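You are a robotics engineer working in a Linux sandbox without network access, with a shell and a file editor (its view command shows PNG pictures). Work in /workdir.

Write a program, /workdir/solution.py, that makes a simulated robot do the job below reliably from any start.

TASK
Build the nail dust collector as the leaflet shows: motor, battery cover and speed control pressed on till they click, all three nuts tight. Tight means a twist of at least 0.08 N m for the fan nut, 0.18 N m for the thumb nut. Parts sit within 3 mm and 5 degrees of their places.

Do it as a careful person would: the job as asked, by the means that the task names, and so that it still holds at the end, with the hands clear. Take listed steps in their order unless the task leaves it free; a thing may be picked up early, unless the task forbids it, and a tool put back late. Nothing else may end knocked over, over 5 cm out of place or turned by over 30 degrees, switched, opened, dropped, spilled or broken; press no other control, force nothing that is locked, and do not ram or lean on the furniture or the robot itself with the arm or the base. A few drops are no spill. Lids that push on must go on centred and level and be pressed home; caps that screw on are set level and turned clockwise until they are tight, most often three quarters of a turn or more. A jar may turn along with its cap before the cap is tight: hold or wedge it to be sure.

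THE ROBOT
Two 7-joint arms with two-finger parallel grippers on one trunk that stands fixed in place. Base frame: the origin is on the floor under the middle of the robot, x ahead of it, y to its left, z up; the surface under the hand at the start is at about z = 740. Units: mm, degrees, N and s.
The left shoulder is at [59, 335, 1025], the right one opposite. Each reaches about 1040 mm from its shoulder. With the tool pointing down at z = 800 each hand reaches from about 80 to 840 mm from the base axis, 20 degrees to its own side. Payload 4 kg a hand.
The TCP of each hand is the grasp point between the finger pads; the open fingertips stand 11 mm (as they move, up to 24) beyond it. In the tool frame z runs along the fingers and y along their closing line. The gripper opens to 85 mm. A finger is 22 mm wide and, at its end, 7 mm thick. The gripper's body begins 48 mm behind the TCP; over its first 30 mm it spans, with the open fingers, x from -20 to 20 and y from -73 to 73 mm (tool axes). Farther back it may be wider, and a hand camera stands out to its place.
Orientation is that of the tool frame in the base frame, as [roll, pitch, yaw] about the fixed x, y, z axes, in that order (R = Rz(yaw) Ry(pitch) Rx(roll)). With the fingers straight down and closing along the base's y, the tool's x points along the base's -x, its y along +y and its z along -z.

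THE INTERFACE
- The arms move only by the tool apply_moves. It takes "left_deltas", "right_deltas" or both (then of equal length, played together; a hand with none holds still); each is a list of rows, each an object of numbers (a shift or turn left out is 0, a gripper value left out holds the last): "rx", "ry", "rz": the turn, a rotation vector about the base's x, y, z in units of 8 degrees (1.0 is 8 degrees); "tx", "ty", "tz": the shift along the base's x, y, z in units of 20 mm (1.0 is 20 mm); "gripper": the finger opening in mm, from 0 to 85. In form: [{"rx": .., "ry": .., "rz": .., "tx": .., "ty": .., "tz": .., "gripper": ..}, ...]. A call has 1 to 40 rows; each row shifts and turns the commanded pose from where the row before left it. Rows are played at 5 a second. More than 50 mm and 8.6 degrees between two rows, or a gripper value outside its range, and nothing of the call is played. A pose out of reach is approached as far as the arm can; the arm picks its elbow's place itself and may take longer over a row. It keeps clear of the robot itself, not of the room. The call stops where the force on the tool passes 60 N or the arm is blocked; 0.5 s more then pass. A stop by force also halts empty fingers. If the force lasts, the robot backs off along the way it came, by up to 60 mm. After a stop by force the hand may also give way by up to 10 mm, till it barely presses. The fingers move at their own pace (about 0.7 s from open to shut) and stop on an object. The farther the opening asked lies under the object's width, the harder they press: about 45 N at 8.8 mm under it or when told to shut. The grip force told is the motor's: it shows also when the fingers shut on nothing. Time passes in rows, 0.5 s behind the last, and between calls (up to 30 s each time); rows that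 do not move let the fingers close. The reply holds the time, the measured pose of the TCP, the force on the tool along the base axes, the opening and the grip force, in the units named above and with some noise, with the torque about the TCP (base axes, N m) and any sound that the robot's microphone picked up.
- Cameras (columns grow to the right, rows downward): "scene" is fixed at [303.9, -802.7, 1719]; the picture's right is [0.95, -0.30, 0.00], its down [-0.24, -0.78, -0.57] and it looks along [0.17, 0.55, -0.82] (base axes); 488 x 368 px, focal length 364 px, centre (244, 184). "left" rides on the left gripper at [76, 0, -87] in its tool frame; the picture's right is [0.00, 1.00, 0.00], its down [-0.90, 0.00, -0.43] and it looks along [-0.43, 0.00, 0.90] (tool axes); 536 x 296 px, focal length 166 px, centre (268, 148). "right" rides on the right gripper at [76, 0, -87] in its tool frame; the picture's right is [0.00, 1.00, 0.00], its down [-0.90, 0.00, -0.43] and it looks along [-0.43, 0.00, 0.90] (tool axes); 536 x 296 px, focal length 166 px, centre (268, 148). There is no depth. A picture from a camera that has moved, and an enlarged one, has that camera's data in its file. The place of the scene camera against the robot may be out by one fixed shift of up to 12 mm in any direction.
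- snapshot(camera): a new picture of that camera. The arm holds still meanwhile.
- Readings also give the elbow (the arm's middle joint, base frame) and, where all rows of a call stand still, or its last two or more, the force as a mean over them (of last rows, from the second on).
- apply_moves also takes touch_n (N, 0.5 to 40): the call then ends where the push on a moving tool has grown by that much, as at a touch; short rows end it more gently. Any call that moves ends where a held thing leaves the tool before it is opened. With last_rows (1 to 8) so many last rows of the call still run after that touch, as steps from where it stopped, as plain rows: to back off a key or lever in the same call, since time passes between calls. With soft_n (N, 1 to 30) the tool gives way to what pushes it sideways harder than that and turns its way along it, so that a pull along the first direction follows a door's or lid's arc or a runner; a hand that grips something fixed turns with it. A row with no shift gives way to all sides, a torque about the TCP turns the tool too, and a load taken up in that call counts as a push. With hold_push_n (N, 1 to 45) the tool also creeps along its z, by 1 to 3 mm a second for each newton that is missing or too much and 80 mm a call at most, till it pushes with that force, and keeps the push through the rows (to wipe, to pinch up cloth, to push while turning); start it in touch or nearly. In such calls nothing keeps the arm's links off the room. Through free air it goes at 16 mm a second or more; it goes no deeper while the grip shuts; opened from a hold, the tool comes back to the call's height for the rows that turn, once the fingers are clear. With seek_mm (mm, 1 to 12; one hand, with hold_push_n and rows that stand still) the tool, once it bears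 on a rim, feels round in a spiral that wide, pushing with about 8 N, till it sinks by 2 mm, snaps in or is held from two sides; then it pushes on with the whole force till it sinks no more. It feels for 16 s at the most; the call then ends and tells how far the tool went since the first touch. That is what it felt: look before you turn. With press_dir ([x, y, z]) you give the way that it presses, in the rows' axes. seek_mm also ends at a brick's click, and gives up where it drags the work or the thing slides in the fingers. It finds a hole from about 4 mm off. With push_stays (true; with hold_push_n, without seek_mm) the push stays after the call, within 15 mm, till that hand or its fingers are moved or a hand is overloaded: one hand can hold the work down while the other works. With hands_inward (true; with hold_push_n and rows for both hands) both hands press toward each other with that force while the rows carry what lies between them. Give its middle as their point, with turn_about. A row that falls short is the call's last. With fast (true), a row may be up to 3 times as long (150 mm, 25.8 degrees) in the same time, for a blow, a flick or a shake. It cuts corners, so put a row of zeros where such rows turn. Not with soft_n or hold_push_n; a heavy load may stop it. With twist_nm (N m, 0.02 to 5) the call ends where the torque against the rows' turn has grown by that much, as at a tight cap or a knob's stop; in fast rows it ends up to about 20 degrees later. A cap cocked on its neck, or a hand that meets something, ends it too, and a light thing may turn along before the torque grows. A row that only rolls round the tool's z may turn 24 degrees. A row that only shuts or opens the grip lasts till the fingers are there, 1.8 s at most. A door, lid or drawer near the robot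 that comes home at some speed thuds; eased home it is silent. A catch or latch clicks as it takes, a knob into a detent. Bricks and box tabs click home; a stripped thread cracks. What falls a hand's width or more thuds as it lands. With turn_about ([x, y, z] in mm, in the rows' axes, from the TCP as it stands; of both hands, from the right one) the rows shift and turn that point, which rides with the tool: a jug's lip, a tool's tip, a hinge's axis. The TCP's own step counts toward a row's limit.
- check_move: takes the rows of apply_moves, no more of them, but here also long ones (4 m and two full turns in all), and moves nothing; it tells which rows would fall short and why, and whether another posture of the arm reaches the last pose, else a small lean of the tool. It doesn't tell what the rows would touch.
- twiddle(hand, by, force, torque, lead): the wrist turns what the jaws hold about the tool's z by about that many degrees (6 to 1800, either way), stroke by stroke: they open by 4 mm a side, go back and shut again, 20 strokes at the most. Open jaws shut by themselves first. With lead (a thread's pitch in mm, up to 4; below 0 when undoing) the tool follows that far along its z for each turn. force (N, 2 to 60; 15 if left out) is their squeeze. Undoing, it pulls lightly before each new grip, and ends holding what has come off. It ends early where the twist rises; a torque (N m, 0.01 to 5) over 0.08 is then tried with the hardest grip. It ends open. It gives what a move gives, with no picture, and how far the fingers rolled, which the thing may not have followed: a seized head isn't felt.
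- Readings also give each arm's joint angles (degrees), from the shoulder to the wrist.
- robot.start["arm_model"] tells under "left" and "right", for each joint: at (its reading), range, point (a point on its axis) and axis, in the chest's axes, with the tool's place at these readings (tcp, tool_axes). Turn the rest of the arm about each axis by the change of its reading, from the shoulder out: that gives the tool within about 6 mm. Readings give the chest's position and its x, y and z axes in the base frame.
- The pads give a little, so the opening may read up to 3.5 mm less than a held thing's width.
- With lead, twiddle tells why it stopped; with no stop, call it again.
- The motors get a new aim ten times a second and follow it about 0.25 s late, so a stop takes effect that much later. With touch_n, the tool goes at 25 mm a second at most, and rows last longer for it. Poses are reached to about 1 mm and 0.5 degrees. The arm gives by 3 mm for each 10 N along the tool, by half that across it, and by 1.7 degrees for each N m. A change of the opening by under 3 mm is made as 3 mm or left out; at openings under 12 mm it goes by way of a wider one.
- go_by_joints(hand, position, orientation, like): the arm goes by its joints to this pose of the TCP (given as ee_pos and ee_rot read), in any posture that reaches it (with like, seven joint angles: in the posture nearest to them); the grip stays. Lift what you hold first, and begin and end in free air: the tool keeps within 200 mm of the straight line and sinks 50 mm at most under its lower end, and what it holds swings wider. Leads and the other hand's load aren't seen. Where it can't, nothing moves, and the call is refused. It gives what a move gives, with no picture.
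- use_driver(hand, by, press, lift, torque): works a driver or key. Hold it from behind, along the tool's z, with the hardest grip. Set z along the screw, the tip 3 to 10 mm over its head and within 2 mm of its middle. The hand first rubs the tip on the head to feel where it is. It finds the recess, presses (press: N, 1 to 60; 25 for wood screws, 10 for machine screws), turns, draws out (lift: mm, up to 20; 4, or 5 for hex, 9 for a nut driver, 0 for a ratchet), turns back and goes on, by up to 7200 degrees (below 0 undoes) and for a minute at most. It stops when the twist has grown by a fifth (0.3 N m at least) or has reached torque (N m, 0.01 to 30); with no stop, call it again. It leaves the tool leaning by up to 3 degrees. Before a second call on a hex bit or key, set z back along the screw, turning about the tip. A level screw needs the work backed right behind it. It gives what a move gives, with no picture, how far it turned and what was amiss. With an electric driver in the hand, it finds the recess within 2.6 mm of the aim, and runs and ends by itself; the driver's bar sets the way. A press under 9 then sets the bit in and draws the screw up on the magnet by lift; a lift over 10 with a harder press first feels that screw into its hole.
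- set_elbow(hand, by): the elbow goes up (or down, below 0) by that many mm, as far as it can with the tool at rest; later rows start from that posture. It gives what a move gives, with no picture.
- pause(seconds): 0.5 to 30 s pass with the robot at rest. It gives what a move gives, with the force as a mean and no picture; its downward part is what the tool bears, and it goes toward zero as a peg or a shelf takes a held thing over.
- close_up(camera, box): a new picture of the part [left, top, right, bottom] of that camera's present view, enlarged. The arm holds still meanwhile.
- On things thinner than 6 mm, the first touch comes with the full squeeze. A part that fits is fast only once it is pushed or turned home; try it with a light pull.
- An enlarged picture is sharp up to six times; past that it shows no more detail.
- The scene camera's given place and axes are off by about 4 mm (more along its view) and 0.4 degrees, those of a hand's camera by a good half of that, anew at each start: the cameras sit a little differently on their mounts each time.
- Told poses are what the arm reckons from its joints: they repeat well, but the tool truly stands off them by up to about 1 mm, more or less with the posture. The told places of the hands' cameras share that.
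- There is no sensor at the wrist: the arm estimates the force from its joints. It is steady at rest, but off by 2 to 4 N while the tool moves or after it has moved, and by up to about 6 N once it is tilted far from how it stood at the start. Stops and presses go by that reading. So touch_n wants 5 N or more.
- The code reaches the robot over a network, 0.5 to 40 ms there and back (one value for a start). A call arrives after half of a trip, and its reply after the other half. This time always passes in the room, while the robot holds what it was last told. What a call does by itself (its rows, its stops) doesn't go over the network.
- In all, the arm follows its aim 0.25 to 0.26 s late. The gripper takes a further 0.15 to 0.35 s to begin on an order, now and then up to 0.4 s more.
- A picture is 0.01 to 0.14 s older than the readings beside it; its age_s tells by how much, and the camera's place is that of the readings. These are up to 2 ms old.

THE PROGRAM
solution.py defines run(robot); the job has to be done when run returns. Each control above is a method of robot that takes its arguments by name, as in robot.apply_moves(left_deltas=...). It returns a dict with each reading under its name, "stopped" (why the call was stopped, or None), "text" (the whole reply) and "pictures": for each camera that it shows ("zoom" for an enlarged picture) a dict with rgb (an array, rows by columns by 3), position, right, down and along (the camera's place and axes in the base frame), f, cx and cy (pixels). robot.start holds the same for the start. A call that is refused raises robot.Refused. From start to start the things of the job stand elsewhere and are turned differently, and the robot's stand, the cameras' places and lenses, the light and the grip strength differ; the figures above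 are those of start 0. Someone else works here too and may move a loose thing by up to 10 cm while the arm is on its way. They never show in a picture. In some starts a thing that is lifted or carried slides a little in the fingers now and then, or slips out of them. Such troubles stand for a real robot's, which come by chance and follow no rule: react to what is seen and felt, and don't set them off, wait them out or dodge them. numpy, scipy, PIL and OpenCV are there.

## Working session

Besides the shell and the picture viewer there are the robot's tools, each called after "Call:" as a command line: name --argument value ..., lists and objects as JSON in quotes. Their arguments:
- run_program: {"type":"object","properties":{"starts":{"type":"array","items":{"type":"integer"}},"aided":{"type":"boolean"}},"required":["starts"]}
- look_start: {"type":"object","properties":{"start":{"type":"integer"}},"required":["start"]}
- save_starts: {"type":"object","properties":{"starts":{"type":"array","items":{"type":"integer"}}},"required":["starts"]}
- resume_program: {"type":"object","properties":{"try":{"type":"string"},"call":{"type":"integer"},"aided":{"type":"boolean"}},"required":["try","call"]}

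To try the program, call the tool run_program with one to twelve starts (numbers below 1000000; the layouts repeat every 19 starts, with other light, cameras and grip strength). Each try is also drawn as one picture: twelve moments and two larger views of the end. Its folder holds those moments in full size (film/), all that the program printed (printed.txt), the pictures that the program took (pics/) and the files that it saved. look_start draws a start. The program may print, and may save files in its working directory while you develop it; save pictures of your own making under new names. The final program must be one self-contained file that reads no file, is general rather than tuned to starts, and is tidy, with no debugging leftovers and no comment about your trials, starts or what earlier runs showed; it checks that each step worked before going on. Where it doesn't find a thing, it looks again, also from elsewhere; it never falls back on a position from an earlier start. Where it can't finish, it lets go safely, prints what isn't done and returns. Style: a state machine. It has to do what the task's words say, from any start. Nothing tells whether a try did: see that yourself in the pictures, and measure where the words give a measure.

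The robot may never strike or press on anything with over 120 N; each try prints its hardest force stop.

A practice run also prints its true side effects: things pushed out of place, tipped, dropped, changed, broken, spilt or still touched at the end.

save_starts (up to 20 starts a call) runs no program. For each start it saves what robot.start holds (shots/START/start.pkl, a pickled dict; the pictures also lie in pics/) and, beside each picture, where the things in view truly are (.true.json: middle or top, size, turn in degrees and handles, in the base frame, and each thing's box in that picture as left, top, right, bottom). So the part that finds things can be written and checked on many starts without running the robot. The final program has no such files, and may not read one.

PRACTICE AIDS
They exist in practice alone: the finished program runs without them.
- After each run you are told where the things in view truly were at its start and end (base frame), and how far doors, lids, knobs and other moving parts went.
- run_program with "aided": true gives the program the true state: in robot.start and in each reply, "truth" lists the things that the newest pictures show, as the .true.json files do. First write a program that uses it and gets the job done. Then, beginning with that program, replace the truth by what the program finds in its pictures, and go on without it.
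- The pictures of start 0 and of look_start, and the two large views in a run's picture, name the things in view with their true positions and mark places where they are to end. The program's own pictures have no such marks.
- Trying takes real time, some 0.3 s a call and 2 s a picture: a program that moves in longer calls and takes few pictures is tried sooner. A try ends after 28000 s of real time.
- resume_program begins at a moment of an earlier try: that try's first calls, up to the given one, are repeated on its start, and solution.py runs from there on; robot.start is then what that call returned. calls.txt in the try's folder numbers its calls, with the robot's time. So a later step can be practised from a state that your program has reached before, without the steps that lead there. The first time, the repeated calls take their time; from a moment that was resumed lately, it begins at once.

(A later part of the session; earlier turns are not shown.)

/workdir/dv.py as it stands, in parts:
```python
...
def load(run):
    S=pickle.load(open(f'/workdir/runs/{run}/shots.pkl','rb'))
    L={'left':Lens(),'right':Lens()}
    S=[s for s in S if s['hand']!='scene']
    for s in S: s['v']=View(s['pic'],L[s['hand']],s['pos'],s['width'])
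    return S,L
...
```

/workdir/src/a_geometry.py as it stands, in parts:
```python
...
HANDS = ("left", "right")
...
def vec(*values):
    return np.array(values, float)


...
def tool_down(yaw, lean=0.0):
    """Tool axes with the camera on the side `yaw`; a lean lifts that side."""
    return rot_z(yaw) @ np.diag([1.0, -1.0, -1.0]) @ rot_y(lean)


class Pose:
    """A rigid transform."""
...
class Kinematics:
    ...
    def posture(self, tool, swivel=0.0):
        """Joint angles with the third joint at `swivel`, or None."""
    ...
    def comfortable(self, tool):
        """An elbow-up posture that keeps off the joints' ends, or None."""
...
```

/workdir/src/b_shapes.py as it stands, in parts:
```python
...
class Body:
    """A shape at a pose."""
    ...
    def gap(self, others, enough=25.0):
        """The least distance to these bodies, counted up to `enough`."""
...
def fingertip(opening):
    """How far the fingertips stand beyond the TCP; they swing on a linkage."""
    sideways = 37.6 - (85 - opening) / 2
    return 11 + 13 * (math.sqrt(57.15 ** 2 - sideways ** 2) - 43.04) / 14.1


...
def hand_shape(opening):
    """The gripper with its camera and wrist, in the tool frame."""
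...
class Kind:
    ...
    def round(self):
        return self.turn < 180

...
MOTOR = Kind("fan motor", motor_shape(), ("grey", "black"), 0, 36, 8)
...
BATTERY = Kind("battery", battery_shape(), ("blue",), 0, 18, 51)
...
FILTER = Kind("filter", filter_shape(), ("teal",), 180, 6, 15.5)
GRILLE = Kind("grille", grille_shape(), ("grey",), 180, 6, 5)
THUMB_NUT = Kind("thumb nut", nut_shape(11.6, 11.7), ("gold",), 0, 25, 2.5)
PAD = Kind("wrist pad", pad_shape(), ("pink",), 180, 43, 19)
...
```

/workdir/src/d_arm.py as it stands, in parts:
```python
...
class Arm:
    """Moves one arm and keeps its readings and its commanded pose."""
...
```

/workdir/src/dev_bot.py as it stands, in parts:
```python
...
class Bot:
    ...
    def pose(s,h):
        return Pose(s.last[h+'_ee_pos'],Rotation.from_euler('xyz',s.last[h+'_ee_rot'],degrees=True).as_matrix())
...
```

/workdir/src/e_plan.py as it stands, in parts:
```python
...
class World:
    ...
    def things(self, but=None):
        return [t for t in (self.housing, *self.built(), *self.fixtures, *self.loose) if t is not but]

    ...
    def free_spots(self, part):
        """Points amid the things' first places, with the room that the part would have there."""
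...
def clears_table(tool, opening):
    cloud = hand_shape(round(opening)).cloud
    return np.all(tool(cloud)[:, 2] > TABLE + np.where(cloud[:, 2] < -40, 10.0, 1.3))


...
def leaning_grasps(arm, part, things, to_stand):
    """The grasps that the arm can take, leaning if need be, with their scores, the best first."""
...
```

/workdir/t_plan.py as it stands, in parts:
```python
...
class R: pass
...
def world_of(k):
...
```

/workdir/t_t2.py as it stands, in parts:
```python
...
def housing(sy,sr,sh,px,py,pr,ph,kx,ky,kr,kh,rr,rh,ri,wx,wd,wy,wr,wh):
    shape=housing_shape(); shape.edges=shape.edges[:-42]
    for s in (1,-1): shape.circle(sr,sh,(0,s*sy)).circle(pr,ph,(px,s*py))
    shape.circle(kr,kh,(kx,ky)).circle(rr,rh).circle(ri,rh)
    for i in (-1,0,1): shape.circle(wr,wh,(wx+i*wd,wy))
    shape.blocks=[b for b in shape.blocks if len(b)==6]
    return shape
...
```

```bash
cd /workdir; cat > t_p2.py <<'E'
from t_plan import *
r=R(); r.start=pickle.load(open(f'shots/15/start.pkl','rb')); arms=[Arm(r,h) for h in HANDS]
w=world_of(15); w.done=9; w.loose=[t for t in w.loose if t.kind in (GRILLE,THUMB_NUT,PAD) or t.kind is FILTER and t.pose.p[0]<300]
p=[t for t in w.loose if t.kind is FILTER][0]; a=arms[1]; print(a.kinematics.limits.T, a.kinematics.shoulder)
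for lean in (-16,-8,0,8): print(lean,a.kinematics.posture(p.pose@Pose((0,0,40),tool_down(0,lean))))
print(len(leaning_grasps(a,p,w.things(but=p),True)), np.sort(w.free_spots(p)[1])[-5:])
r=R(); r.start=pickle.load(open(f'shots/5/start.pkl','rb')); arms=[Arm(r,h) for h in HANDS]
w=world_of(5); p=[t for t in w.loose if t.kind is MOTOR][0]; print(p.pose.p,p.pose.R[:,2],[t.pose.p for t in w.loose if t.kind is BATTERY],w.housing.pose.p)
for a in arms:
  out=[]
  for spin in range(0,360,15):
    for lean in range(-130,131,5):
        Rr=tool_down(spin,lean); _,sl,dn=(p.pose.R@Rr)[2]
        if abs(sl)>.55 or dn>-.7: continue
        g=Pose(vec(0,0,14)-Rr@vec(0,0,fingertip(36)-7),Rr); T=p.pose@g
        if a.kinematics.comfortable(T) is None: continue
        out.append((round(Body(hand_shape(44),T).gap(w.things(but=p)),1),round(Body(hand_shape(48),T).gap(w.things(but=p)),1),spin,lean,round(sl,2),round(180-T.tilt),clears_table(T,36)))
  print(a.name,sorted(out)[::-1][:6])
E
python3 t_p2.py
```

```text
[[-175. -126. -175.    2. -175. -117. -175.]
 [ 175.  126.  175.  145.  175.  117.  175.]] [  60.  -330.  1024.9]
-16 [-12.3   33.35  -0.   128.59   7.03  33.79   7.91]
-8 [-14.37  29.65  -0.   135.63   5.88  22.5   10.78]
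0 [-17.19  27.21  -0.   142.78  -0.    10.01  19.19]
8 [-21.11  26.82  -0.   150.08  36.34  -5.29 -13.31]
0 [ 94.29  97.38 100.13 105.41 117.8 ]
[756.67 -99.86 758.  ] [0.52 0.86 0.  ] [array([ 899., -394.,  740.]), array([ 422., -340.,  740.]), array([ 754., -142.,  740.])] [ 640. -116.  740.]
left [(-6.7, -7.1, 330, 55, np.float64(0.5), 45, np.False_), (-6.7, -7.1, 150, -55, np.float64(-0.5), 45, np.False_), (-6.8, -7.1, 330, 60, np.float64(0.5), 41, np.False_), (-6.8, -7.1, 150, -60, np.float64(-0.5), 41, np.False_), (-10.3, -10.3, 330, 125, np.float64(0.5), 45, np.False_), (-10.5, -10.5, 330, 90, np.float64(0.5), 30, np.False_)]
right [(-2.7, -3.0, 15, 115, np.float64(-0.26), 29, np.False_), (-3.1, -2.9, 15, 110, np.float64(-0.26), 25, np.True_), (-3.1, -3.1, 180, -95, np.float64(-0.0), 5, np.True_), (-3.1, -3.1, 0, 95, np.float64(0.0), 5, np.True_), (-3.6, -3.6, 195, -110, np.float64(0.26), 25, np.True_), (-4.9, -4.9, 180, -100, np.float64(-0.0), 10, np.True_)]
```

```bash
cd /workdir && ls && ls src && wc -l src/* && cat src/a_geometry.py && cat src/b_shapes.py
```

```text
devfit.py
dv.py
fith.py
last.sh
lib0.py
mont.py
pics
runs
shots
showstarts.py
solution.py
src
start0
t1.py
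t_cal.py
t_p2.py
t_parts.py
t_plan.py
t_t2.py
t_t3.py
t_t4.py
t_tune.py
t_v.py
v
a_core.py
a_geometry.py
b_shapes.py
c_vision.py
d_arm.py
dev_bot.py
dev_put.py
dev_shim.py
dev_truth.py
e_plan.py
  189 src/a_core.py
  170 src/a_geometry.py
  346 src/b_shapes.py
  207 src/c_vision.py
  150 src/d_arm.py
   79 src/dev_bot.py
   24 src/dev_put.py
   50 src/dev_shim.py
    7 src/dev_truth.py
  195 src/e_plan.py
 1417 total
"""Builds the nail dust collector with two arms and their hand cameras.

Every thing on the table has a small solid model. The models are fitted to the
edges in the hand cameras' pictures, which tells where a part lies, how it sits
in the fingers and where the housing stands. A state machine takes the parts in
the leaflet's order through finding, grasping, placing, fastening and checking.
Units are mm, degrees, N and N m, in the robot's base frame.
"""

import enum
import functools
import itertools
import math
from dataclasses import dataclass

import cv2
import numpy as np
from scipy.spatial import ConvexHull
from scipy.spatial.transform import Rotation

HANDS = ("left", "right")
UP = np.array([0.0, 0.0, 1.0])
TABLE = 740.0


# ----------------------------------------------------------------------------
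# Geometry
# ----------------------------------------------------------------------------

def vec(*values):
    return np.array(values, float)


def norm(v):
    return float(np.linalg.norm(v))


def unit(v):
    return v / np.maximum(np.linalg.norm(v, axis=-1, keepdims=True), 1e-9)


def wrap(angle, period=360.0):
    """The equivalent angle nearest to zero."""
    return (angle + period / 2) % period - period / 2


def rot_z(degrees):
    c, s = math.cos(math.radians(degrees)), math.sin(math.radians(degrees))
    return np.array([[c, -s, 0.0], [s, c, 0.0], [0.0, 0.0, 1.0]])


def rot_y(degrees):
    c, s = math.cos(math.radians(degrees)), math.sin(math.radians(degrees))
    return np.array([[c, 0.0, s], [0.0, 1.0, 0.0], [-s, 0.0, c]])


def from_rotvec(degrees):
    return Rotation.from_rotvec(degrees, degrees=True).as_matrix()


def to_rotvec(matrix):
    return Rotation.from_matrix(matrix).as_rotvec(degrees=True)


def heading(v):
    return math.degrees(math.atan2(v[1], v[0]))


def tool_down(yaw, lean=0.0):
    """Tool axes with the camera on the side `yaw`; a lean lifts that side."""
    return rot_z(yaw) @ np.diag([1.0, -1.0, -1.0]) @ rot_y(lean)


class Pose:
    """A rigid transform."""

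    def __init__(self, p=(0.0, 0.0, 0.0), R=None):
        self.p = np.array(p, float)
        self.R = np.eye(3) if R is None else np.array(R, float)

    def __matmul__(self, other):
        return Pose(self.p + self.R @ other.p, self.R @ other.R)

    def __call__(self, points):
        return np.asarray(points, float) @ self.R.T + self.p

    def inverse(self):
        return Pose(-self.R.T @ self.p, self.R.T)

    def shifted(self, by):
        return Pose(self.p + by, self.R)

    def raised(self, by):
        return self.shifted(UP * by)

    def at_height(self, z):
        return self.raised(z - self.p[2])

    @property
    def yaw(self):
        return heading(self.R[:, 0])

    @property
    def tilt(self):
        return math.degrees(math.acos(np.clip(self.R[2, 2], -1, 1)))


def upright(x, y, z, yaw=0.0):
    return Pose((x, y, z), rot_z(yaw))


class Kinematics:
    """Closed-form postures of one arm, close enough to choose among them."""

    def __init__(self, start, hand):
        model = start["arm_model"][hand]
        points = np.array(model["point"], float)
        self.shoulder = vec(*points[0][:2], points[1][2]) + start["chest position"]
        self.upper = norm(points[3] - points[1])
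        self.fore = norm(points[5] - points[3])
        self.hand = norm(np.array(model["tcp"]) - points[5])
        self.limits = np.array(model["range"], float)
        self.side = -float(np.sign(model["axis"][0][2]))

    def posture(self, tool, swivel=0.0):
        """Joint angles with the third joint at `swivel`, or None."""
        wrist = tool.p - self.hand * tool.R[:, 2] - self.shoulder
        cosine = (wrist @ wrist - self.upper ** 2 - self.fore ** 2) / (2 * self.upper * self.fore)
        if abs(cosine) > 1:
            return None
        elbow = math.degrees(math.acos(cosine))
        v = rot_z(swivel) @ (vec(0, 0, self.upper) + rot_y(elbow) @ vec(0, 0, self.fore))
        ahead = wrist[0] ** 2 + wrist[1] ** 2 - v[1] ** 2
        if ahead <= 0:
            return None
        ahead = math.sqrt(ahead)
        lift = heading((wrist[2], ahead)) - heading((v[2], v[0]))
        swing = heading(wrist) - heading((ahead, v[1]))
        m = (rot_z(swing) @ rot_y(lift) @ rot_z(swivel) @ rot_y(elbow)).T @ tool.R
        bend = math.degrees(math.acos(np.clip(m[2, 2], -1, 1)))
        twist, roll = heading(m[:, 2]), wrap(heading((-m[2, 0], m[2, 1])) - 180)
        if abs(twist) > 120:
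            twist, bend, roll = wrap(twist + 180), -bend, wrap(roll + 180)
        s = self.side
        return vec(-s * swing, lift, s * swivel, elbow, s * twist, bend, s * roll)

    def comfortable(self, tool):
        """An elbow-up posture that keeps off the joints' ends, or None."""
        room = vec(8, 8, 8, 3, 8, 4, 10)
        for swivel in (0, 20, -20, 40, -40):
            q = self.posture(tool, swivel)
            if q is None or q[3] < 19:
                return None
            if np.all(q > self.limits[:, 0] + room) and np.all(q < self.limits[:, 1] - room):
                return q
        return None

    def within_reach(self, tool, pivot=None):
        """The pose, leaned outward about the TCP or a pivot as far as it takes, or None."""
        pivot = tool.p if pivot is None else pivot
        axis = rot_z(self.azimuth(tool.p)) @ vec(0, -1, 0)
        for lean in range(0, 50, 4):
            turn = from_rotvec(axis * lean)
            leaned = Pose(pivot + turn @ (tool.p - pivot), turn @ tool.R)
            if self.comfortable(leaned) is not None:
                return leaned
        return None

    def azimuth(self, point):
        return heading(np.asarray(point)[:2] - self.shoulder[:2])


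# ----------------------------------------------------------------------------
# Solid models
# ----------------------------------------------------------------------------

def spaced(a, b, spacing):
    """Evenly spaced points between a and b, the ends left out."""
    count = max(1, round(norm(b - a) / spacing))
    return a + (b - a) * ((np.arange(count) + 0.5) / count)[:, None]


def ring(radius, count, centre=(0.0, 0.0)):
    angles = np.arange(count) * 2 * np.pi / count
    return np.column_stack([np.cos(angles), np.sin(angles)]) * radius + centre


def rectangle(half_x, half_y, centre=(0.0, 0.0)):
    return vec((1, 1), (-1, 1), (-1, -1), (1, -1)) * (half_x, half_y) + centre


def level(outline, z):
    return np.column_stack([outline, np.full(len(outline), z)])


class Shape:
    """Convex blocks, which collide and hide things, and the edges a camera sees.

    An edge point with a radius stands for the outline of a rounded surface,
    which lies that far beside it as seen from the camera.
    """

    def __init__(self, spacing=2.5):
        self.spacing = spacing
        self.blocks, self.opaque, self.corners = [], [], []
        self.cloud = np.zeros((0, 3))
        self.edges = np.zeros((0, 7))

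    def block(self, *layers, opaque=True):
        """The convex solid through these outlines, given with their heights."""
        outlines = [level(outline, z) for outline, z in layers]
        corners = np.vstack(outlines)
        self.blocks.append(np.unique(ConvexHull(corners).equations.round(5), axis=0))
        self.corners.append(corners)
        if opaque:
            self.opaque.append(self.blocks[-1])
        rims = [pair for o in outlines for pair in zip(o, np.roll(o, 1, 0))]
        posts = [pair for a, b in zip(outlines, outlines[1:]) for pair in zip(a, b)]
        between = [spaced(a, b, 8) for a, b in rims + posts if norm(b - a) > 8]
        self.cloud = np.vstack([self.cloud, corners, *between])
        return self

    def prism(self, outline, bottom, top, opaque=True):
        return self.block((outline, bottom), (outline, top), opaque=opaque)

    def _add_edges(self, points, tangents, radius):
        tangents = np.broadcast_to(tangents, points.shape)
        rows = np.column_stack([points, tangents, np.full(len(points), radius)])
        self.edges = np.vstack([self.edges, rows])
        return self

    def line(self, a, b, radius=0.0):
        a, b = vec(*a), vec(*b)
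        for side in {radius, -radius}:
            self._add_edges(spaced(a, b, self.spacing), unit(b - a), side)
        return self

    def loop(self, outline, z, corner=1.0, radius=0.0):
        """The sides of a level polygon, short of its rounded corners."""
        points = level(outline, z)
        for a, b in zip(points, np.roll(points, -1, 0)):
            inset = unit(b - a) * corner
            self.line(a + inset, b - inset, radius)
        return self

    def circle(self, radius, z, centre=(0.0, 0.0)):
        count = max(14, round(2 * np.pi * radius / self.spacing))
        tangents = level(ring(1, count), 0) @ rot_z(90).T
        return self._add_edges(level(ring(radius, count, centre), z), tangents, 0.0)

    def cylinder(self, radius, bottom, top, centre=(0.0, 0.0)):
        """A round block with the outlines of its sides."""
        self.prism(ring(radius, 16, centre), bottom, top)
        return self.line((*centre, bottom + 1), (*centre, top - 1), radius)

    def radius(self):
        return float(np.linalg.norm(self.cloud, axis=1).max())

    def distance(self, points):
        """How far the points are from the solid at least."""
        return np.min([(points @ b[:, :3].T + b[:, 3]).max(1) for b in self.blocks], 0)

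    def hides(self, points, eye, grow):
        """Whether the solid, grown by that much, lies between points and eye."""
        hidden = np.zeros(len(points), bool)
        for planes in self.opaque:
            near = points @ planes[:, :3].T + planes[:, 3] - grow
            far = planes[:, :3] @ eye + planes[:, 3] - grow
            with np.errstate(divide="ignore", invalid="ignore"):
                crossing = near / (near - far)
            enter = np.where(near > 0, np.where(far > 0, 2.0, crossing), 0.0).max(1)
            leave = np.where((near <= 0) & (far > 0), crossing, 1.0).min(1)
            hidden |= enter < leave
        return hidden


@dataclass(eq=False)
class Body:
    """A shape at a pose."""
    shape: Shape
    pose: Pose

    @property
    def cloud(self):
        return self.pose(self.shape.cloud)

    def could_hide(self, points, eye):
        rays, middle = points - eye, self.pose.p - eye
        along = np.clip(rays @ middle / np.sum(rays * rays, 1), 0, 1)
        return np.linalg.norm(rays * along[:, None] - middle, axis=1).min() < self.shape.radius + 2

    @property
    def bottom(self):
        return float(self.cloud[:, 2].min())

    @property
    def top(self):
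        return float(self.cloud[:, 2].max())

    def hides(self, points, eye, grow):
        local = self.pose.inverse()
        return self.shape.hides(local(points), local(eye), grow)

    def gap(self, others, enough=25.0):
        """The least distance to these bodies, counted up to `enough`."""
        cloud, gap = self.cloud, enough
        for other in others:
            near = cloud[np.linalg.norm(cloud - other.pose.p, axis=1) < other.shape.radius + gap]
            if len(near):
                gap = min(gap, other.shape.distance(other.pose.inverse()(near)).min(),
                          self.shape.distance(self.pose.inverse()(other.cloud)).min())
        return float(gap)


def fingertip(opening):
    """How far the fingertips stand beyond the TCP; they swing on a linkage."""
    sideways = 37.6 - (85 - opening) / 2
    return 11 + 13 * (math.sqrt(57.15 ** 2 - sideways ** 2) - 43.04) / 14.1


@functools.lru_cache(maxsize=None)
def hand_shape(opening):
    """The gripper with its camera and wrist, in the tool frame."""
    shape, tip, half = Shape(), fingertip(opening), opening / 2
    for side in (1, -1):
        def section(half_x, inner, outer):
            return rectangle(half_x, (outer - inner) / 2, (0, side * (half + (inner + outer) / 2)))
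        shape.block((section(11, 0, 7), tip), (section(11, 0, 14), tip - 35))
        shape.block((section(14, 0, 14), tip - 35), (section(19, 0, 32), tip - 45),
                    (section(19, 0, 32), -48))
    shape.prism(rectangle(20, 61 + opening / 7), -78, -48)
    shape.prism(ring(46, 8), -310, -78)
    return shape.prism(rectangle(33, 28, (70, 0)), -130, -86, opaque=False)


def housing_shape():
    """Origin under the chamber's middle, x to the back, the deck toward -y."""
    shape = Shape(5.0)
    for side in (1, -1):
        shape.prism(rectangle(3.2, 86, (side * 71.8, 0)), 0, 83)
        shape.prism(rectangle(75, 8.1, (0, side * 77.9)), 0, 83)
        shape.prism(ring(2.7, 6, (0, side * 78)), 83, 96.5).circle(2.2, 96.5, (0, side * 78))
        shape.prism(ring(3, 6, (-102, side * 50)), 52, 62.5).circle(2.8, 62.5, (-102, side * 50))
    shape.prism(rectangle(75, 86), 0, 6)
    shape.prism(rectangle(75, 35, (0, -121)), 0, 42)
    shape.prism(rectangle(25, 86, (-100, 0)), 0, 52)
    shape.prism(rectangle(37.3, 13.25, (24, -124)), 42, 48)
    shape.loop(rectangle(75, 86), 82.6, 8).loop(rectangle(68.6, 69.8), 82.6, 4)
    shape.line((-66, -156, 41.6), (66, -156, 41.6))
    shape.line((-125, -77, 51.6), (-125, 77, 51.6))
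    for side in (1, -1):
        shape.line((side * 75, -147, 41.6), (side * 75, -94, 41.6))
        shape.line((-116, side * 86, 51.6), (-83, side * 86, 51.6))
    shape.loop(rectangle(37.3, 13.25, (24, -124)), 47.6, 3)
    for x in (0, 24, 48):
        shape.circle(9.4, 47.4, (x, -124))
    return shape


def motor_shape():
    shape = Shape().cylinder(18, 0, 18).cylinder(2.8, 18, 43)
    return shape.circle(18, 1).circle(17.4, 18).circle(13.9, 18).circle(2.8, 42.6)


def fan_shape():
    shape = Shape().cylinder(14.8, 0, 16.8).prism(ring(55, 14), 0, 7.3, opaque=False)
    for blade in range(7):
        corners = vec((22, 6.2, 7), (52.6, 14.3, 7.3), (52.9, -16.2, 0.9), (22, -8.7, 0.5))
        corners = corners @ rot_z(blade * 360 / 7).T
        for a, b in zip(corners, corners[1:]):
            shape.line(a, b)
    return shape.circle(14.8, 16.8).circle(4.3, 16.8)


def nut_shape(height, foot_radius):
    shape = Shape(2.0).cylinder(12.5, 0, height)
    return shape.circle(12.35, height).circle(3.5, height).circle(foot_radius, 0.2)


def battery_shape():
    return Shape().cylinder(9, 0, 64).circle(9, 63).circle(7, 63.9).circle(9, 0.9)


def box_shape(half_x, half_y, height):
    outline = rectangle(half_x, half_y)
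    return Shape(3.0).prism(outline, 0, height).loop(outline, height, 4).loop(outline, 0, 4)


def knob_shape():
    return Shape(2.0).cylinder(12, 0, 16.4).circle(11.3, 16.4).circle(12, 0.2)


def filter_shape():
    frame, tab = rectangle(34, 67.5), rectangle(15.8, 3)
    shape = Shape(4.0).prism(frame, 0, 13.5).prism(tab, 13.5, 24.5)
    for side in (1, -1):
        shape.loop(rectangle(31, 30.7, (0, side * 33.7)), 13.5, 2)
    return shape.loop(frame, 13.5, 3).loop(frame, 0.2, 3).loop(tab, 24.5)


def grille_shape():
    plate, tab = rectangle(86, 75), rectangle(15.8, 3)
    shape = Shape(4.0).prism(plate, 0, 2.9).prism(tab, 2.9, 15.2).loop(plate, 2.9, 8).loop(tab, 15.2)
    return shape.circle(3.4, 2.9, (78, 0)).circle(3.4, 2.9, (-78, 0))


def pad_shape():
    shape = Shape(3.0).block((rectangle(75, 22), 0), (rectangle(75, 22), 15),
                             (rectangle(72, 19), 25), (rectangle(63, 10), 31))
    shape.line((-62, 0, 15), (62, 0, 15), 22.2)
    for side in (1, -1):
        shape.line((side * 53, -10, 15), (side * 53, 10, 15), 22.2)
    return shape.loop(rectangle(75, 22), 1.5, 12)


def rack_shape():
    shape = box_shape(58, 20, 21.8)
    for x in (-38, 0, 38):
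        shape.circle(10, 21.8, (x, 0))
    return shape


def leaflet_shape():
    """The slope of the leaflet's board, origin at the middle of its lower edge."""
    return Shape().block((rectangle(97, 210, (97, 0)), 0), (rectangle(5, 210, (189, 0)), 265))


@dataclass(eq=False)
class Kind:
    """A sort of thing, which looks the same again when turned by `turn`.

    The fingers close on its `width` along its y axis, `tips` above its foot.
    """
    name: str
    shape: Shape
    colours: tuple
    turn: float = 180.0
    width: float = 0.0
    tips: float = 0.0

    @property
    def round(self):
        return self.turn < 180

    @property
    def spins(self):
        """The turns about its axis in which it may be gripped or put in."""
        return range(0, 360, 15 if self.round else 180)

    @property
    def opening(self):
        return round(self.width + 12)


class Thing(Body):
    """A thing of some kind at a pose."""

    def __init__(self, kind, pose):
        super().__init__(kind.shape, pose)
        self.kind = kind

    def play(self, shift, turn):
        """The freedom of a thing that rests on a level surface."""
        if abs(self.pose.R[2, 2]) > 0.7:
            return shift, shift, 0, 0, 0, turn if self.kind.turn else 0
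        standing = np.argmax(np.abs(self.pose.R[2]))
        return (*np.where(np.arange(3) == standing, 0, shift), *np.where(np.arange(3) == standing, turn, 0))


HOUSING = Kind("housing", housing_shape(), ("grey",), 360)
RACK = Kind("battery rack", rack_shape(), ("wood",))
LEAFLET = Kind("leaflet", leaflet_shape(), ("grey",), 360)
MOTOR = Kind("fan motor", motor_shape(), ("grey", "black"), 0, 36, 8)
FAN = Kind("fan wheel", fan_shape(), ("black",), 360 / 7, 30, 9)
FAN_NUT = Kind("fan nut", nut_shape(11, 12.5), ("red",), 0, 25, 2.5)
BATTERY = Kind("battery", battery_shape(), ("blue",), 0, 18, 51)
COVER = Kind("battery cover", box_shape(41, 17, 33), ("pink",), 180, 34, 15)
KNOB = Kind("speed control", knob_shape(), ("black",), 0, 24, 4)
FILTER = Kind("filter", filter_shape(), ("teal",), 180, 6, 15.5)
GRILLE = Kind("grille", grille_shape(), ("grey",), 180, 6, 5)
THUMB_NUT = Kind("thumb nut", nut_shape(11.6, 11.7), ("gold",), 0, 25, 2.5)
PAD = Kind("wrist pad", pad_shape(), ("pink",), 180, 43, 19)


@dataclass(eq=False)
class Step:
    """One part's place in the housing.

    Above that place its foot meets what guides it at `entry` and comes to
    `rest`. There it is let go, pressed till it clicks or screwed down.
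    """
    kind: Kind
    place: Pose
    entry: float
    rest: float = 0.0
    clicks: bool = False
    screws: bool = False


STEPS = (
    Step(MOTOR, upright(0, 0, 6), 6, 1.4, clicks=True),
    Step(FAN, upright(0, 0, 24), 26),
    Step(FAN_NUT, upright(0, 0, 41), 9, 6.5, screws=True),
    Step(BATTERY, upright(48, -124, 5), 43),
    Step(BATTERY, upright(24, -124, 5), 43),
    Step(BATTERY, upright(0, -124, 5), 43),
    Step(COVER, upright(24, -124, 42), 28, 5.5, clicks=True),
    Step(KNOB, upright(-47, -124, 42), 10, 1.3, clicks=True),
    Step(FILTER, upright(0, 34.7, 56, 90), 27),
    Step(FILTER, upright(0, -34.7, 56, 90), 27),
    Step(GRILLE, upright(0, 0, 83, 90), 14),
    Step(THUMB_NUT, upright(0, 78, 86), 11, 6.4, screws=True),
    Step(THUMB_NUT, upright(0, -78, 86), 11, 6.4, screws=True),
    Step(PAD, upright(-102, 0, 52, 90), 17, 17),
)
```

```bash
cd /workdir && cat src/c_vision.py && cat src/d_arm.py
```

```text
# ----------------------------------------------------------------------------
# Pictures
# ----------------------------------------------------------------------------

CAMERA = Pose((76, 0, -87), rot_y(-25.47) @ rot_z(90))
CAMERA_F, CAMERA_SIZE = 166.3, vec(536, 296)


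def sample(image, pixels):
    """Bilinear look-up at an array of pixel positions."""
    flat = pixels.reshape(-1, 2).astype(np.float32)
    padded = np.zeros((len(flat) // 512 + 1, 512, 2), np.float32)
    padded.reshape(-1, 2)[:len(flat)] = flat
    values = cv2.remap(image, padded, None, cv2.INTER_LINEAR, borderMode=cv2.BORDER_REPLICATE)
    return values.reshape(-1, *image.shape[2:])[:len(flat)].reshape(*pixels.shape[:-1], *image.shape[2:])


@dataclass(eq=False)
class Lens:
    """What has been learned about one hand's camera."""
    mount: Pose = CAMERA
    table_colour: np.ndarray = None


class View:
    """A picture by a hand's camera, with the pose of that hand."""

    def __init__(self, picture, lens, position, opening):
        u, _, vt = np.linalg.svd(np.column_stack([picture[k] for k in ("right", "down", "along")]))
        self.tool = Pose(position, u @ vt @ CAMERA.R.T)
        self.hand = Body(hand_shape(round(opening)), self.tool)
        self.lens = lens
        self.rgb = np.asarray(picture["rgb"])
        self.f = float(picture["f"])
        self.centre = vec(picture["cx"], picture["cy"]) - 0.5
        self.size = vec(self.rgb.shape[1], self.rgb.shape[0])

    def smooth(self):
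        return cv2.GaussianBlur(self.rgb.astype(np.float32), (0, 0), 0.9)

    @property
    def camera(self):
        return self.tool @ self.lens.mount

    def project(self, points):
        local = self.camera.inverse()(points)
        return self.centre + self.f * local[..., :2] / np.maximum(local[..., 2:], 1.0)

    def rays(self, pixels):
        flat = (pixels - self.centre) / self.f
        return np.concatenate([flat, np.ones_like(flat[..., :1])], -1) @ self.camera.R.T

    def inside(self, pixels, margin=0.0):
        return np.all((pixels >= margin) & (pixels <= self.size - 1 - margin), -1)

    def scale(self, point):
        """Pixels to a millimetre at that point."""
        return self.f / max(self.camera.inverse()(point)[2], 20.0)

    def sees(self, points, bodies):
        """Which points are in the picture and hidden neither by the hand nor by those bodies."""
        seen, eye = self.inside(self.project(points), 3), self.camera.p
        for body in (self.hand, *bodies):
            if seen.any() and body.could_hide(points[seen], eye):
                seen[seen] = ~body.hides(points[seen], eye, 1.0)
        return seen


# ----------------------------------------------------------------------------
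# Fitting a model to the edges in pictures
# ----------------------------------------------------------------------------

class Profiles:
    """The change of colour across each visible edge point of a body, `reach` mm to both sides."""

    def __init__(self, view, body, others, reach):
        eye, edges = view.camera.p, body.shape.edges
        points, tangents = body.pose(edges[:, :3]), edges[:, 3:6] @ body.pose.R.T
        across = np.cross(tangents, unit(points - eye))
        beside = unit(across) * edges[:, 6:]
        points = points + beside
        seen = (np.linalg.norm(across, axis=1) > 0.15) & (beside @ body.pose.R[:, 2] > -0.5)
        seen &= ~body.hides(points, eye, -0.8)
        seen[seen] = view.sees(points[seen], others)
        self.seen, self.points, self.across = seen, points[seen], unit(across[seen])
        self.pixel = 1 / view.scale(body.pose.p)
        self.step = self.pixel / 2
        self.middle = math.ceil(reach / self.step) + 3
        self.offsets = np.arange(-self.middle, self.middle + 1) * self.step
        lines = self.points[:, None] + self.across[:, None] * self.offsets[:, None]
        colours = sum(sample(view.smooth, view.project(lines + tangents[seen, None] * side * self.pixel))
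                      for side in (-1.5, 0, 1.5)) / 3
        change = np.linalg.norm(np.gradient(colours, axis=1), axis=2) / self.step
        self.change = change / (colours.mean((1, 2))[:, None] + 25) * max(self.pixel, 0.25)

    def levers(self, frame):
        """How each point's offset grows with the shifts and turns of that frame."""
        points, across = frame.inverse()(self.points), self.across @ frame.R
        return np.hstack([across, np.cross(points, across) * math.pi / 180])

    def nearest(self, reach):
        """The offset of the clearest edge near each point, and how clear it is."""
        rows, change = np.arange(len(self.points)), self.change
        peaks = np.zeros_like(change)
        peaks[:, 1:-1] = change[:, 1:-1] * (change[:, 1:-1] >= np.maximum(change[:, :-2], change[:, 2:]))
        best = np.argmax(np.sqrt(peaks) * np.exp(-0.5 * (self.offsets / reach) ** 2), 1)
        best = np.clip(best, 1, len(self.offsets) - 2)
        before, peak, after = (change[rows, best + k] for k in (-1, 0, 1))
        part = 0.5 * (before - after) / np.minimum(before - 2 * peak + after, -1e-6)
        return self.offsets[best] + self.step * np.clip(part, -0.5, 0.5), clarity(peaks[rows, best])

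    def scores(self, offsets, blur):
        """The summed clarity for each row of trial offsets."""
        spread = cv2.dilate(clarity(self.change), np.ones((1, 2 * int(blur / self.step) + 1), np.uint8))
        index = np.clip(np.rint(offsets / self.step).astype(int) + self.middle, 0, 2 * self.middle)
        return spread[np.arange(len(self.points)), index].sum(1)


def clarity(change):
    return change ** 2 / (change ** 2 + 0.08 ** 2)


def twist_pose(twist):
    return Pose(twist[:3], from_rotvec(twist[3:]))


def solve(levers, offsets, weights, start, noise):
    """Robust least squares that holds the unknowns, now at `start`, to about one."""
    step = np.zeros(len(start))
    for _ in range(4):
        w = weights / (1 + ((offsets - levers @ step) / noise) ** 2)
        w = w * 10 / max(w.sum(), 10) / noise ** 2
        step = np.linalg.solve(levers.T @ (levers * w[:, None]) + np.eye(len(start)),
                               levers.T @ (w * offsets) - start)
    return start + step


@dataclass
class Fit:
    """A fitted pose and the share of the visible edge points that bear it out."""
    pose: Pose
    support: float = 0.0


def fit(views, body, others, play):
    """Fits a body that may be off by `play`: shifts and turns along its own axes."""
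    play = vec(*play)
    free = np.flatnonzero(play)
    sweep = play * vec(1, 1, 1, *[math.radians(body.shape.radius)] * 3)

    def moved(amounts):
        twist = np.zeros(6)
        twist[free] = amounts * play[free]
        return Body(body.shape, body.pose @ twist_pose(twist))

    def measure(amounts, reach):
        found = [Profiles(view, moved(amounts), others, reach) for view in views]
        found = [f for f in found if len(f.points)]
        return found, [f.levers(body.pose)[:, free] * play[free] for f in found]

    amounts = np.zeros(len(free))
    found, levers = measure(amounts, norm(sweep))
    if sum(len(f.points) for f in found) < 10:
        return Fit(body.pose)
    grain = max(0.7, found[0].pixel, np.prod(2 * sweep[free] / 14) ** (1 / len(free)))
    trials = vec(*itertools.product(*(np.linspace(-1, 1, 2 * round(s / grain) + 1) * (s > grain / 2)
                                      for s in sweep[free])))
    scores = sum(f.scores(trials @ l.T, grain / 2) for f, l in zip(found, levers))
    amounts = trials[np.argmax(scores * (1 - 0.04 * (trials ** 2).mean(1)))]
    for reach in (1.5 * grain, 1.0, 0.6):
        reach = max(reach, 1.2 * found[0].pixel)
        found, levers = measure(amounts, 2 * reach)
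        if not found:
            return Fit(body.pose)
        offsets, clear = (np.concatenate(c) for c in zip(*(f.nearest(reach) for f in found)))
        before, levers = amounts, np.vstack(levers)
        amounts = solve(levers, offsets, clear, before, reach / 2)
    left = offsets - levers @ (amounts - before)
    return Fit(moved(amounts).pose, float(np.mean(clear * (np.abs(left) < reach))))


def calibrate(views, housing, others):
    """Corrects the camera's mount from views of the housing; returns the housing's fit."""
    lens, amounts = views[0].lens, np.zeros(9)
    free, play = [0, 1, 5], vec(3, 3, 3, 0.4, 0.4, 0.4, 8, 8, 3)
    poses = [fit([view], housing, others, (9, 9, 0, 0, 0, 3)).pose for view in views]
    mount, start = lens.mount, poses[0]
    for reach in (1.2, 1.0, 0.8, 0.6):
        levers, offsets, clear = [], [], []
        for view, pose in zip(views, poses):
            found = Profiles(view, Body(housing.shape, pose), others, 2 * reach)
            common = start @ twist_pose(vec(*amounts[6:8] * play[6:8], 0, 0, 0, amounts[8] * play[8]))
            apart = found.points - common(pose.inverse()(found.points))
            offset, weight = found.nearest(reach)
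            levers.append(np.hstack([-found.levers(view.camera), found.levers(common)[:, free]]) * play)
            offsets.append(offset + np.sum(apart * found.across, 1))
            clear.append(weight)
        levers, offsets, clear = np.vstack(levers), np.concatenate(offsets), np.concatenate(clear)
        before = amounts
        amounts = solve(levers, offsets, clear, before, reach / 6)
        lens.mount = mount @ twist_pose(amounts[:6] * play[:6])
        poses = [start @ twist_pose(vec(*amounts[6:8] * play[6:8], 0, 0, 0, amounts[8] * play[8]))] * len(views)
    left = offsets - levers @ (amounts - before)
    return Fit(poses[0], float(np.mean(clear * (np.abs(left) < reach))))


# ----------------------------------------------------------------------------
# One arm
# ----------------------------------------------------------------------------

class Trouble(Exception):
    """Something did not go as planned; the step has to be taken up anew."""


class Slipped(Trouble):
    """The part has left the fingers."""


STILL = {"tx": 0.0}


class Arm:
    """Moves one arm and keeps its readings and its commanded pose."""

    def __init__(self, robot, name):
        self.robot, self.name = robot, name
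        self.kinematics = Kinematics(robot.start, name)
        self.lens = Lens()
        self.sounds = []
        self.holding = False
        self.settled = True
        self._read(robot.start)
        self.command = self.pose

    def _read(self, reply):
        def reading(key):
            return reply[f"{self.name}_{key}"]
        self.pose = Pose(reading("ee_pos"), Rotation.from_euler("xyz", reading("ee_rot"), True).as_matrix())
        self.force = float(reading("ft_force")[2])
        self.twist = float(reading("wrist_torque")[2])
        self.opening = float(reading("width"))
        self.squeeze = float(reading("finger_force"))
        self.stopped = str(reply.get("stopped") or "")
        self.text = reply["text"]
        for row in self.text.splitlines():
            if row.startswith("heard:"):
                self.sounds += row[6:].replace(",", " ").split()

    def _call(self, control, goal, **arguments):
        try:
            self._read(control(**arguments))
        except self.robot.Refused as refusal:
            raise Trouble(f"a move was refused: {refusal}") from refusal
        self.settled = False
        fell_short = "out of reach" in self.text
        self.command = self.pose if self.stopped or fell_short else goal
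        if self.holding and ("left the tool" in self.stopped or self.squeeze < 3):
            self.holding = False
            raise Slipped("the part slipped out of the fingers")
        if "limit" in self.stopped or "blocked" in self.stopped:
            raise Trouble("the hand ran into something")
        if fell_short and norm(self.pose.p - goal.p) > 3:
            raise Trouble("a pose was out of reach")

    def _play(self, rows, goal, **options):
        self._call(self.robot.apply_moves, goal, **{f"{self.name}_deltas": rows}, **options)

    def line(self, goal, step=35.0, opening=None, touch=None):
        """A straight move of `step` mm a row; True if it ended at a touch."""
        start = self.command
        shift, turn = goal.p - start.p, to_rotvec(goal.R @ start.R.T)
        count = int(np.clip(math.ceil(max(norm(shift) / step, norm(turn) / 6)), 1, 40))
        row = dict(zip(("tx", "ty", "tz", "rx", "ry", "rz"),
                       map(float, [*(shift / count / 20), *(turn / count / 8)])))
        if opening is not None:
            row["gripper"] = float(opening)
        self._play([row] * count, goal, **({"touch_n": touch} if touch else {}))
        if "on the row's line" in self.text:
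            part = float((self.pose.p - start.p) @ shift / max(shift @ shift, 1e-9))
            self.command = Pose(start.p + shift * part, from_rotvec(turn * part) @ start.R)
        return bool(self.stopped)

    def trim(self, goal):
        """Takes out what the measured pose is off the goal."""
        for _ in range(2):
            error, turn = goal.p - self.pose.p, goal.R @ self.pose.R.T
            if norm(error[:2]) < 0.3 and abs(error[2]) < 1 and norm(to_rotvec(turn)) < 0.3:
                return
            self.line(Pose(self.command.p + error, turn @ self.command.R))

    def jump(self, goal):
        """Goes through free air to the goal, or as upright over it as it can."""
        reachable = self.kinematics.within_reach(goal)
        if reachable is None:
            raise Trouble("a pose was out of reach")
        angles = Rotation.from_matrix(reachable.R).as_euler("xyz", True)
        self._call(self.robot.go_by_joints, reachable, hand=self.name,
                   position=reachable.p.tolist(), orientation=angles.tolist(),
                   like=self.kinematics.comfortable(reachable).tolist())

    def rise(self, height):
        """Goes straight up to at least that height."""
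        if self.command.p[2] < height - 2:
            goal = self.command.at_height(height)
            self.line(self.kinematics.within_reach(goal) or goal, step=25)

    def grip(self, opening):
        self.holding = False
        self._play([{"gripper": float(np.clip(opening, 0, 85))}, STILL], self.command)

    def push(self, force, rows=7):
        """Bears down with that force for a while."""
        self._play([STILL] * rows, self.command, hold_push_n=force)
        self.command = self.command.at_height(self.pose.p[2] - 0.5 * max(self.force, 0.0))

    def roll(self, degrees, sink=0.0, step=24.0, twist=None):
        """Turns clockwise while sinking by that much; returns how far it turned."""
        start, count = self.command, math.ceil(abs(degrees) / step)
        row = {"rz": -degrees / count / 8, "tz": -sink / count / 20}
        goal = Pose(start.p - UP * sink, rot_z(-degrees) @ start.R)
        self._play([row] * count, goal, **({"twist_nm": twist} if twist else {}))
        if not self.stopped:
            return degrees
        return degrees / 2 + wrap(start.yaw - self.pose.yaw - degrees / 2)

    def settle(self):
        """Lets the arm come to rest."""
        if not self.settled:
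            self._play([STILL] * 3, self.command)
            self.settled = True

    def picture(self, box):
        self.settle()
        reply = self.robot.close_up(camera=self.name, box=[float(v) for v in box])
        return reply["pictures"]["zoom"]

    def look(self, points, margin=6.0):
        """An enlarged view of these points and that much around them."""
        self.settle()
        local = (self.pose @ CAMERA).inverse()(points)
        depth = np.maximum(local[:, 2:], 20.0)
        pixels = np.clip(CAMERA_SIZE / 2 + CAMERA_F * local[:, :2] / depth, 0, CAMERA_SIZE)
        low, high = pixels.min(0), pixels.max(0)
        share = ((high - low + 2 * margin * CAMERA_F / np.median(depth)) / CAMERA_SIZE).max()
        half = CAMERA_SIZE * np.clip(share, 1 / 6, 1) / 2
        middle = np.clip((low + high) / 2, half, CAMERA_SIZE - half)
        picture = self.picture([*(middle - half), *(middle + half)])
        return View(picture, self.lens, self.pose.p, self.opening)

    def overview(self):
        """A sharp view of all that lies beyond the fingers, put together from four."""
        tiles = [[self.picture([x, y, x + 180, y + 99]) for x in (88, 268)] for y in (0, 99)]
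        whole = dict(tiles[0][0], rgb=np.vstack([np.hstack([t["rgb"] for t in row]) for row in tiles]))
        return View(whole, self.lens, self.pose.p, self.opening)
```

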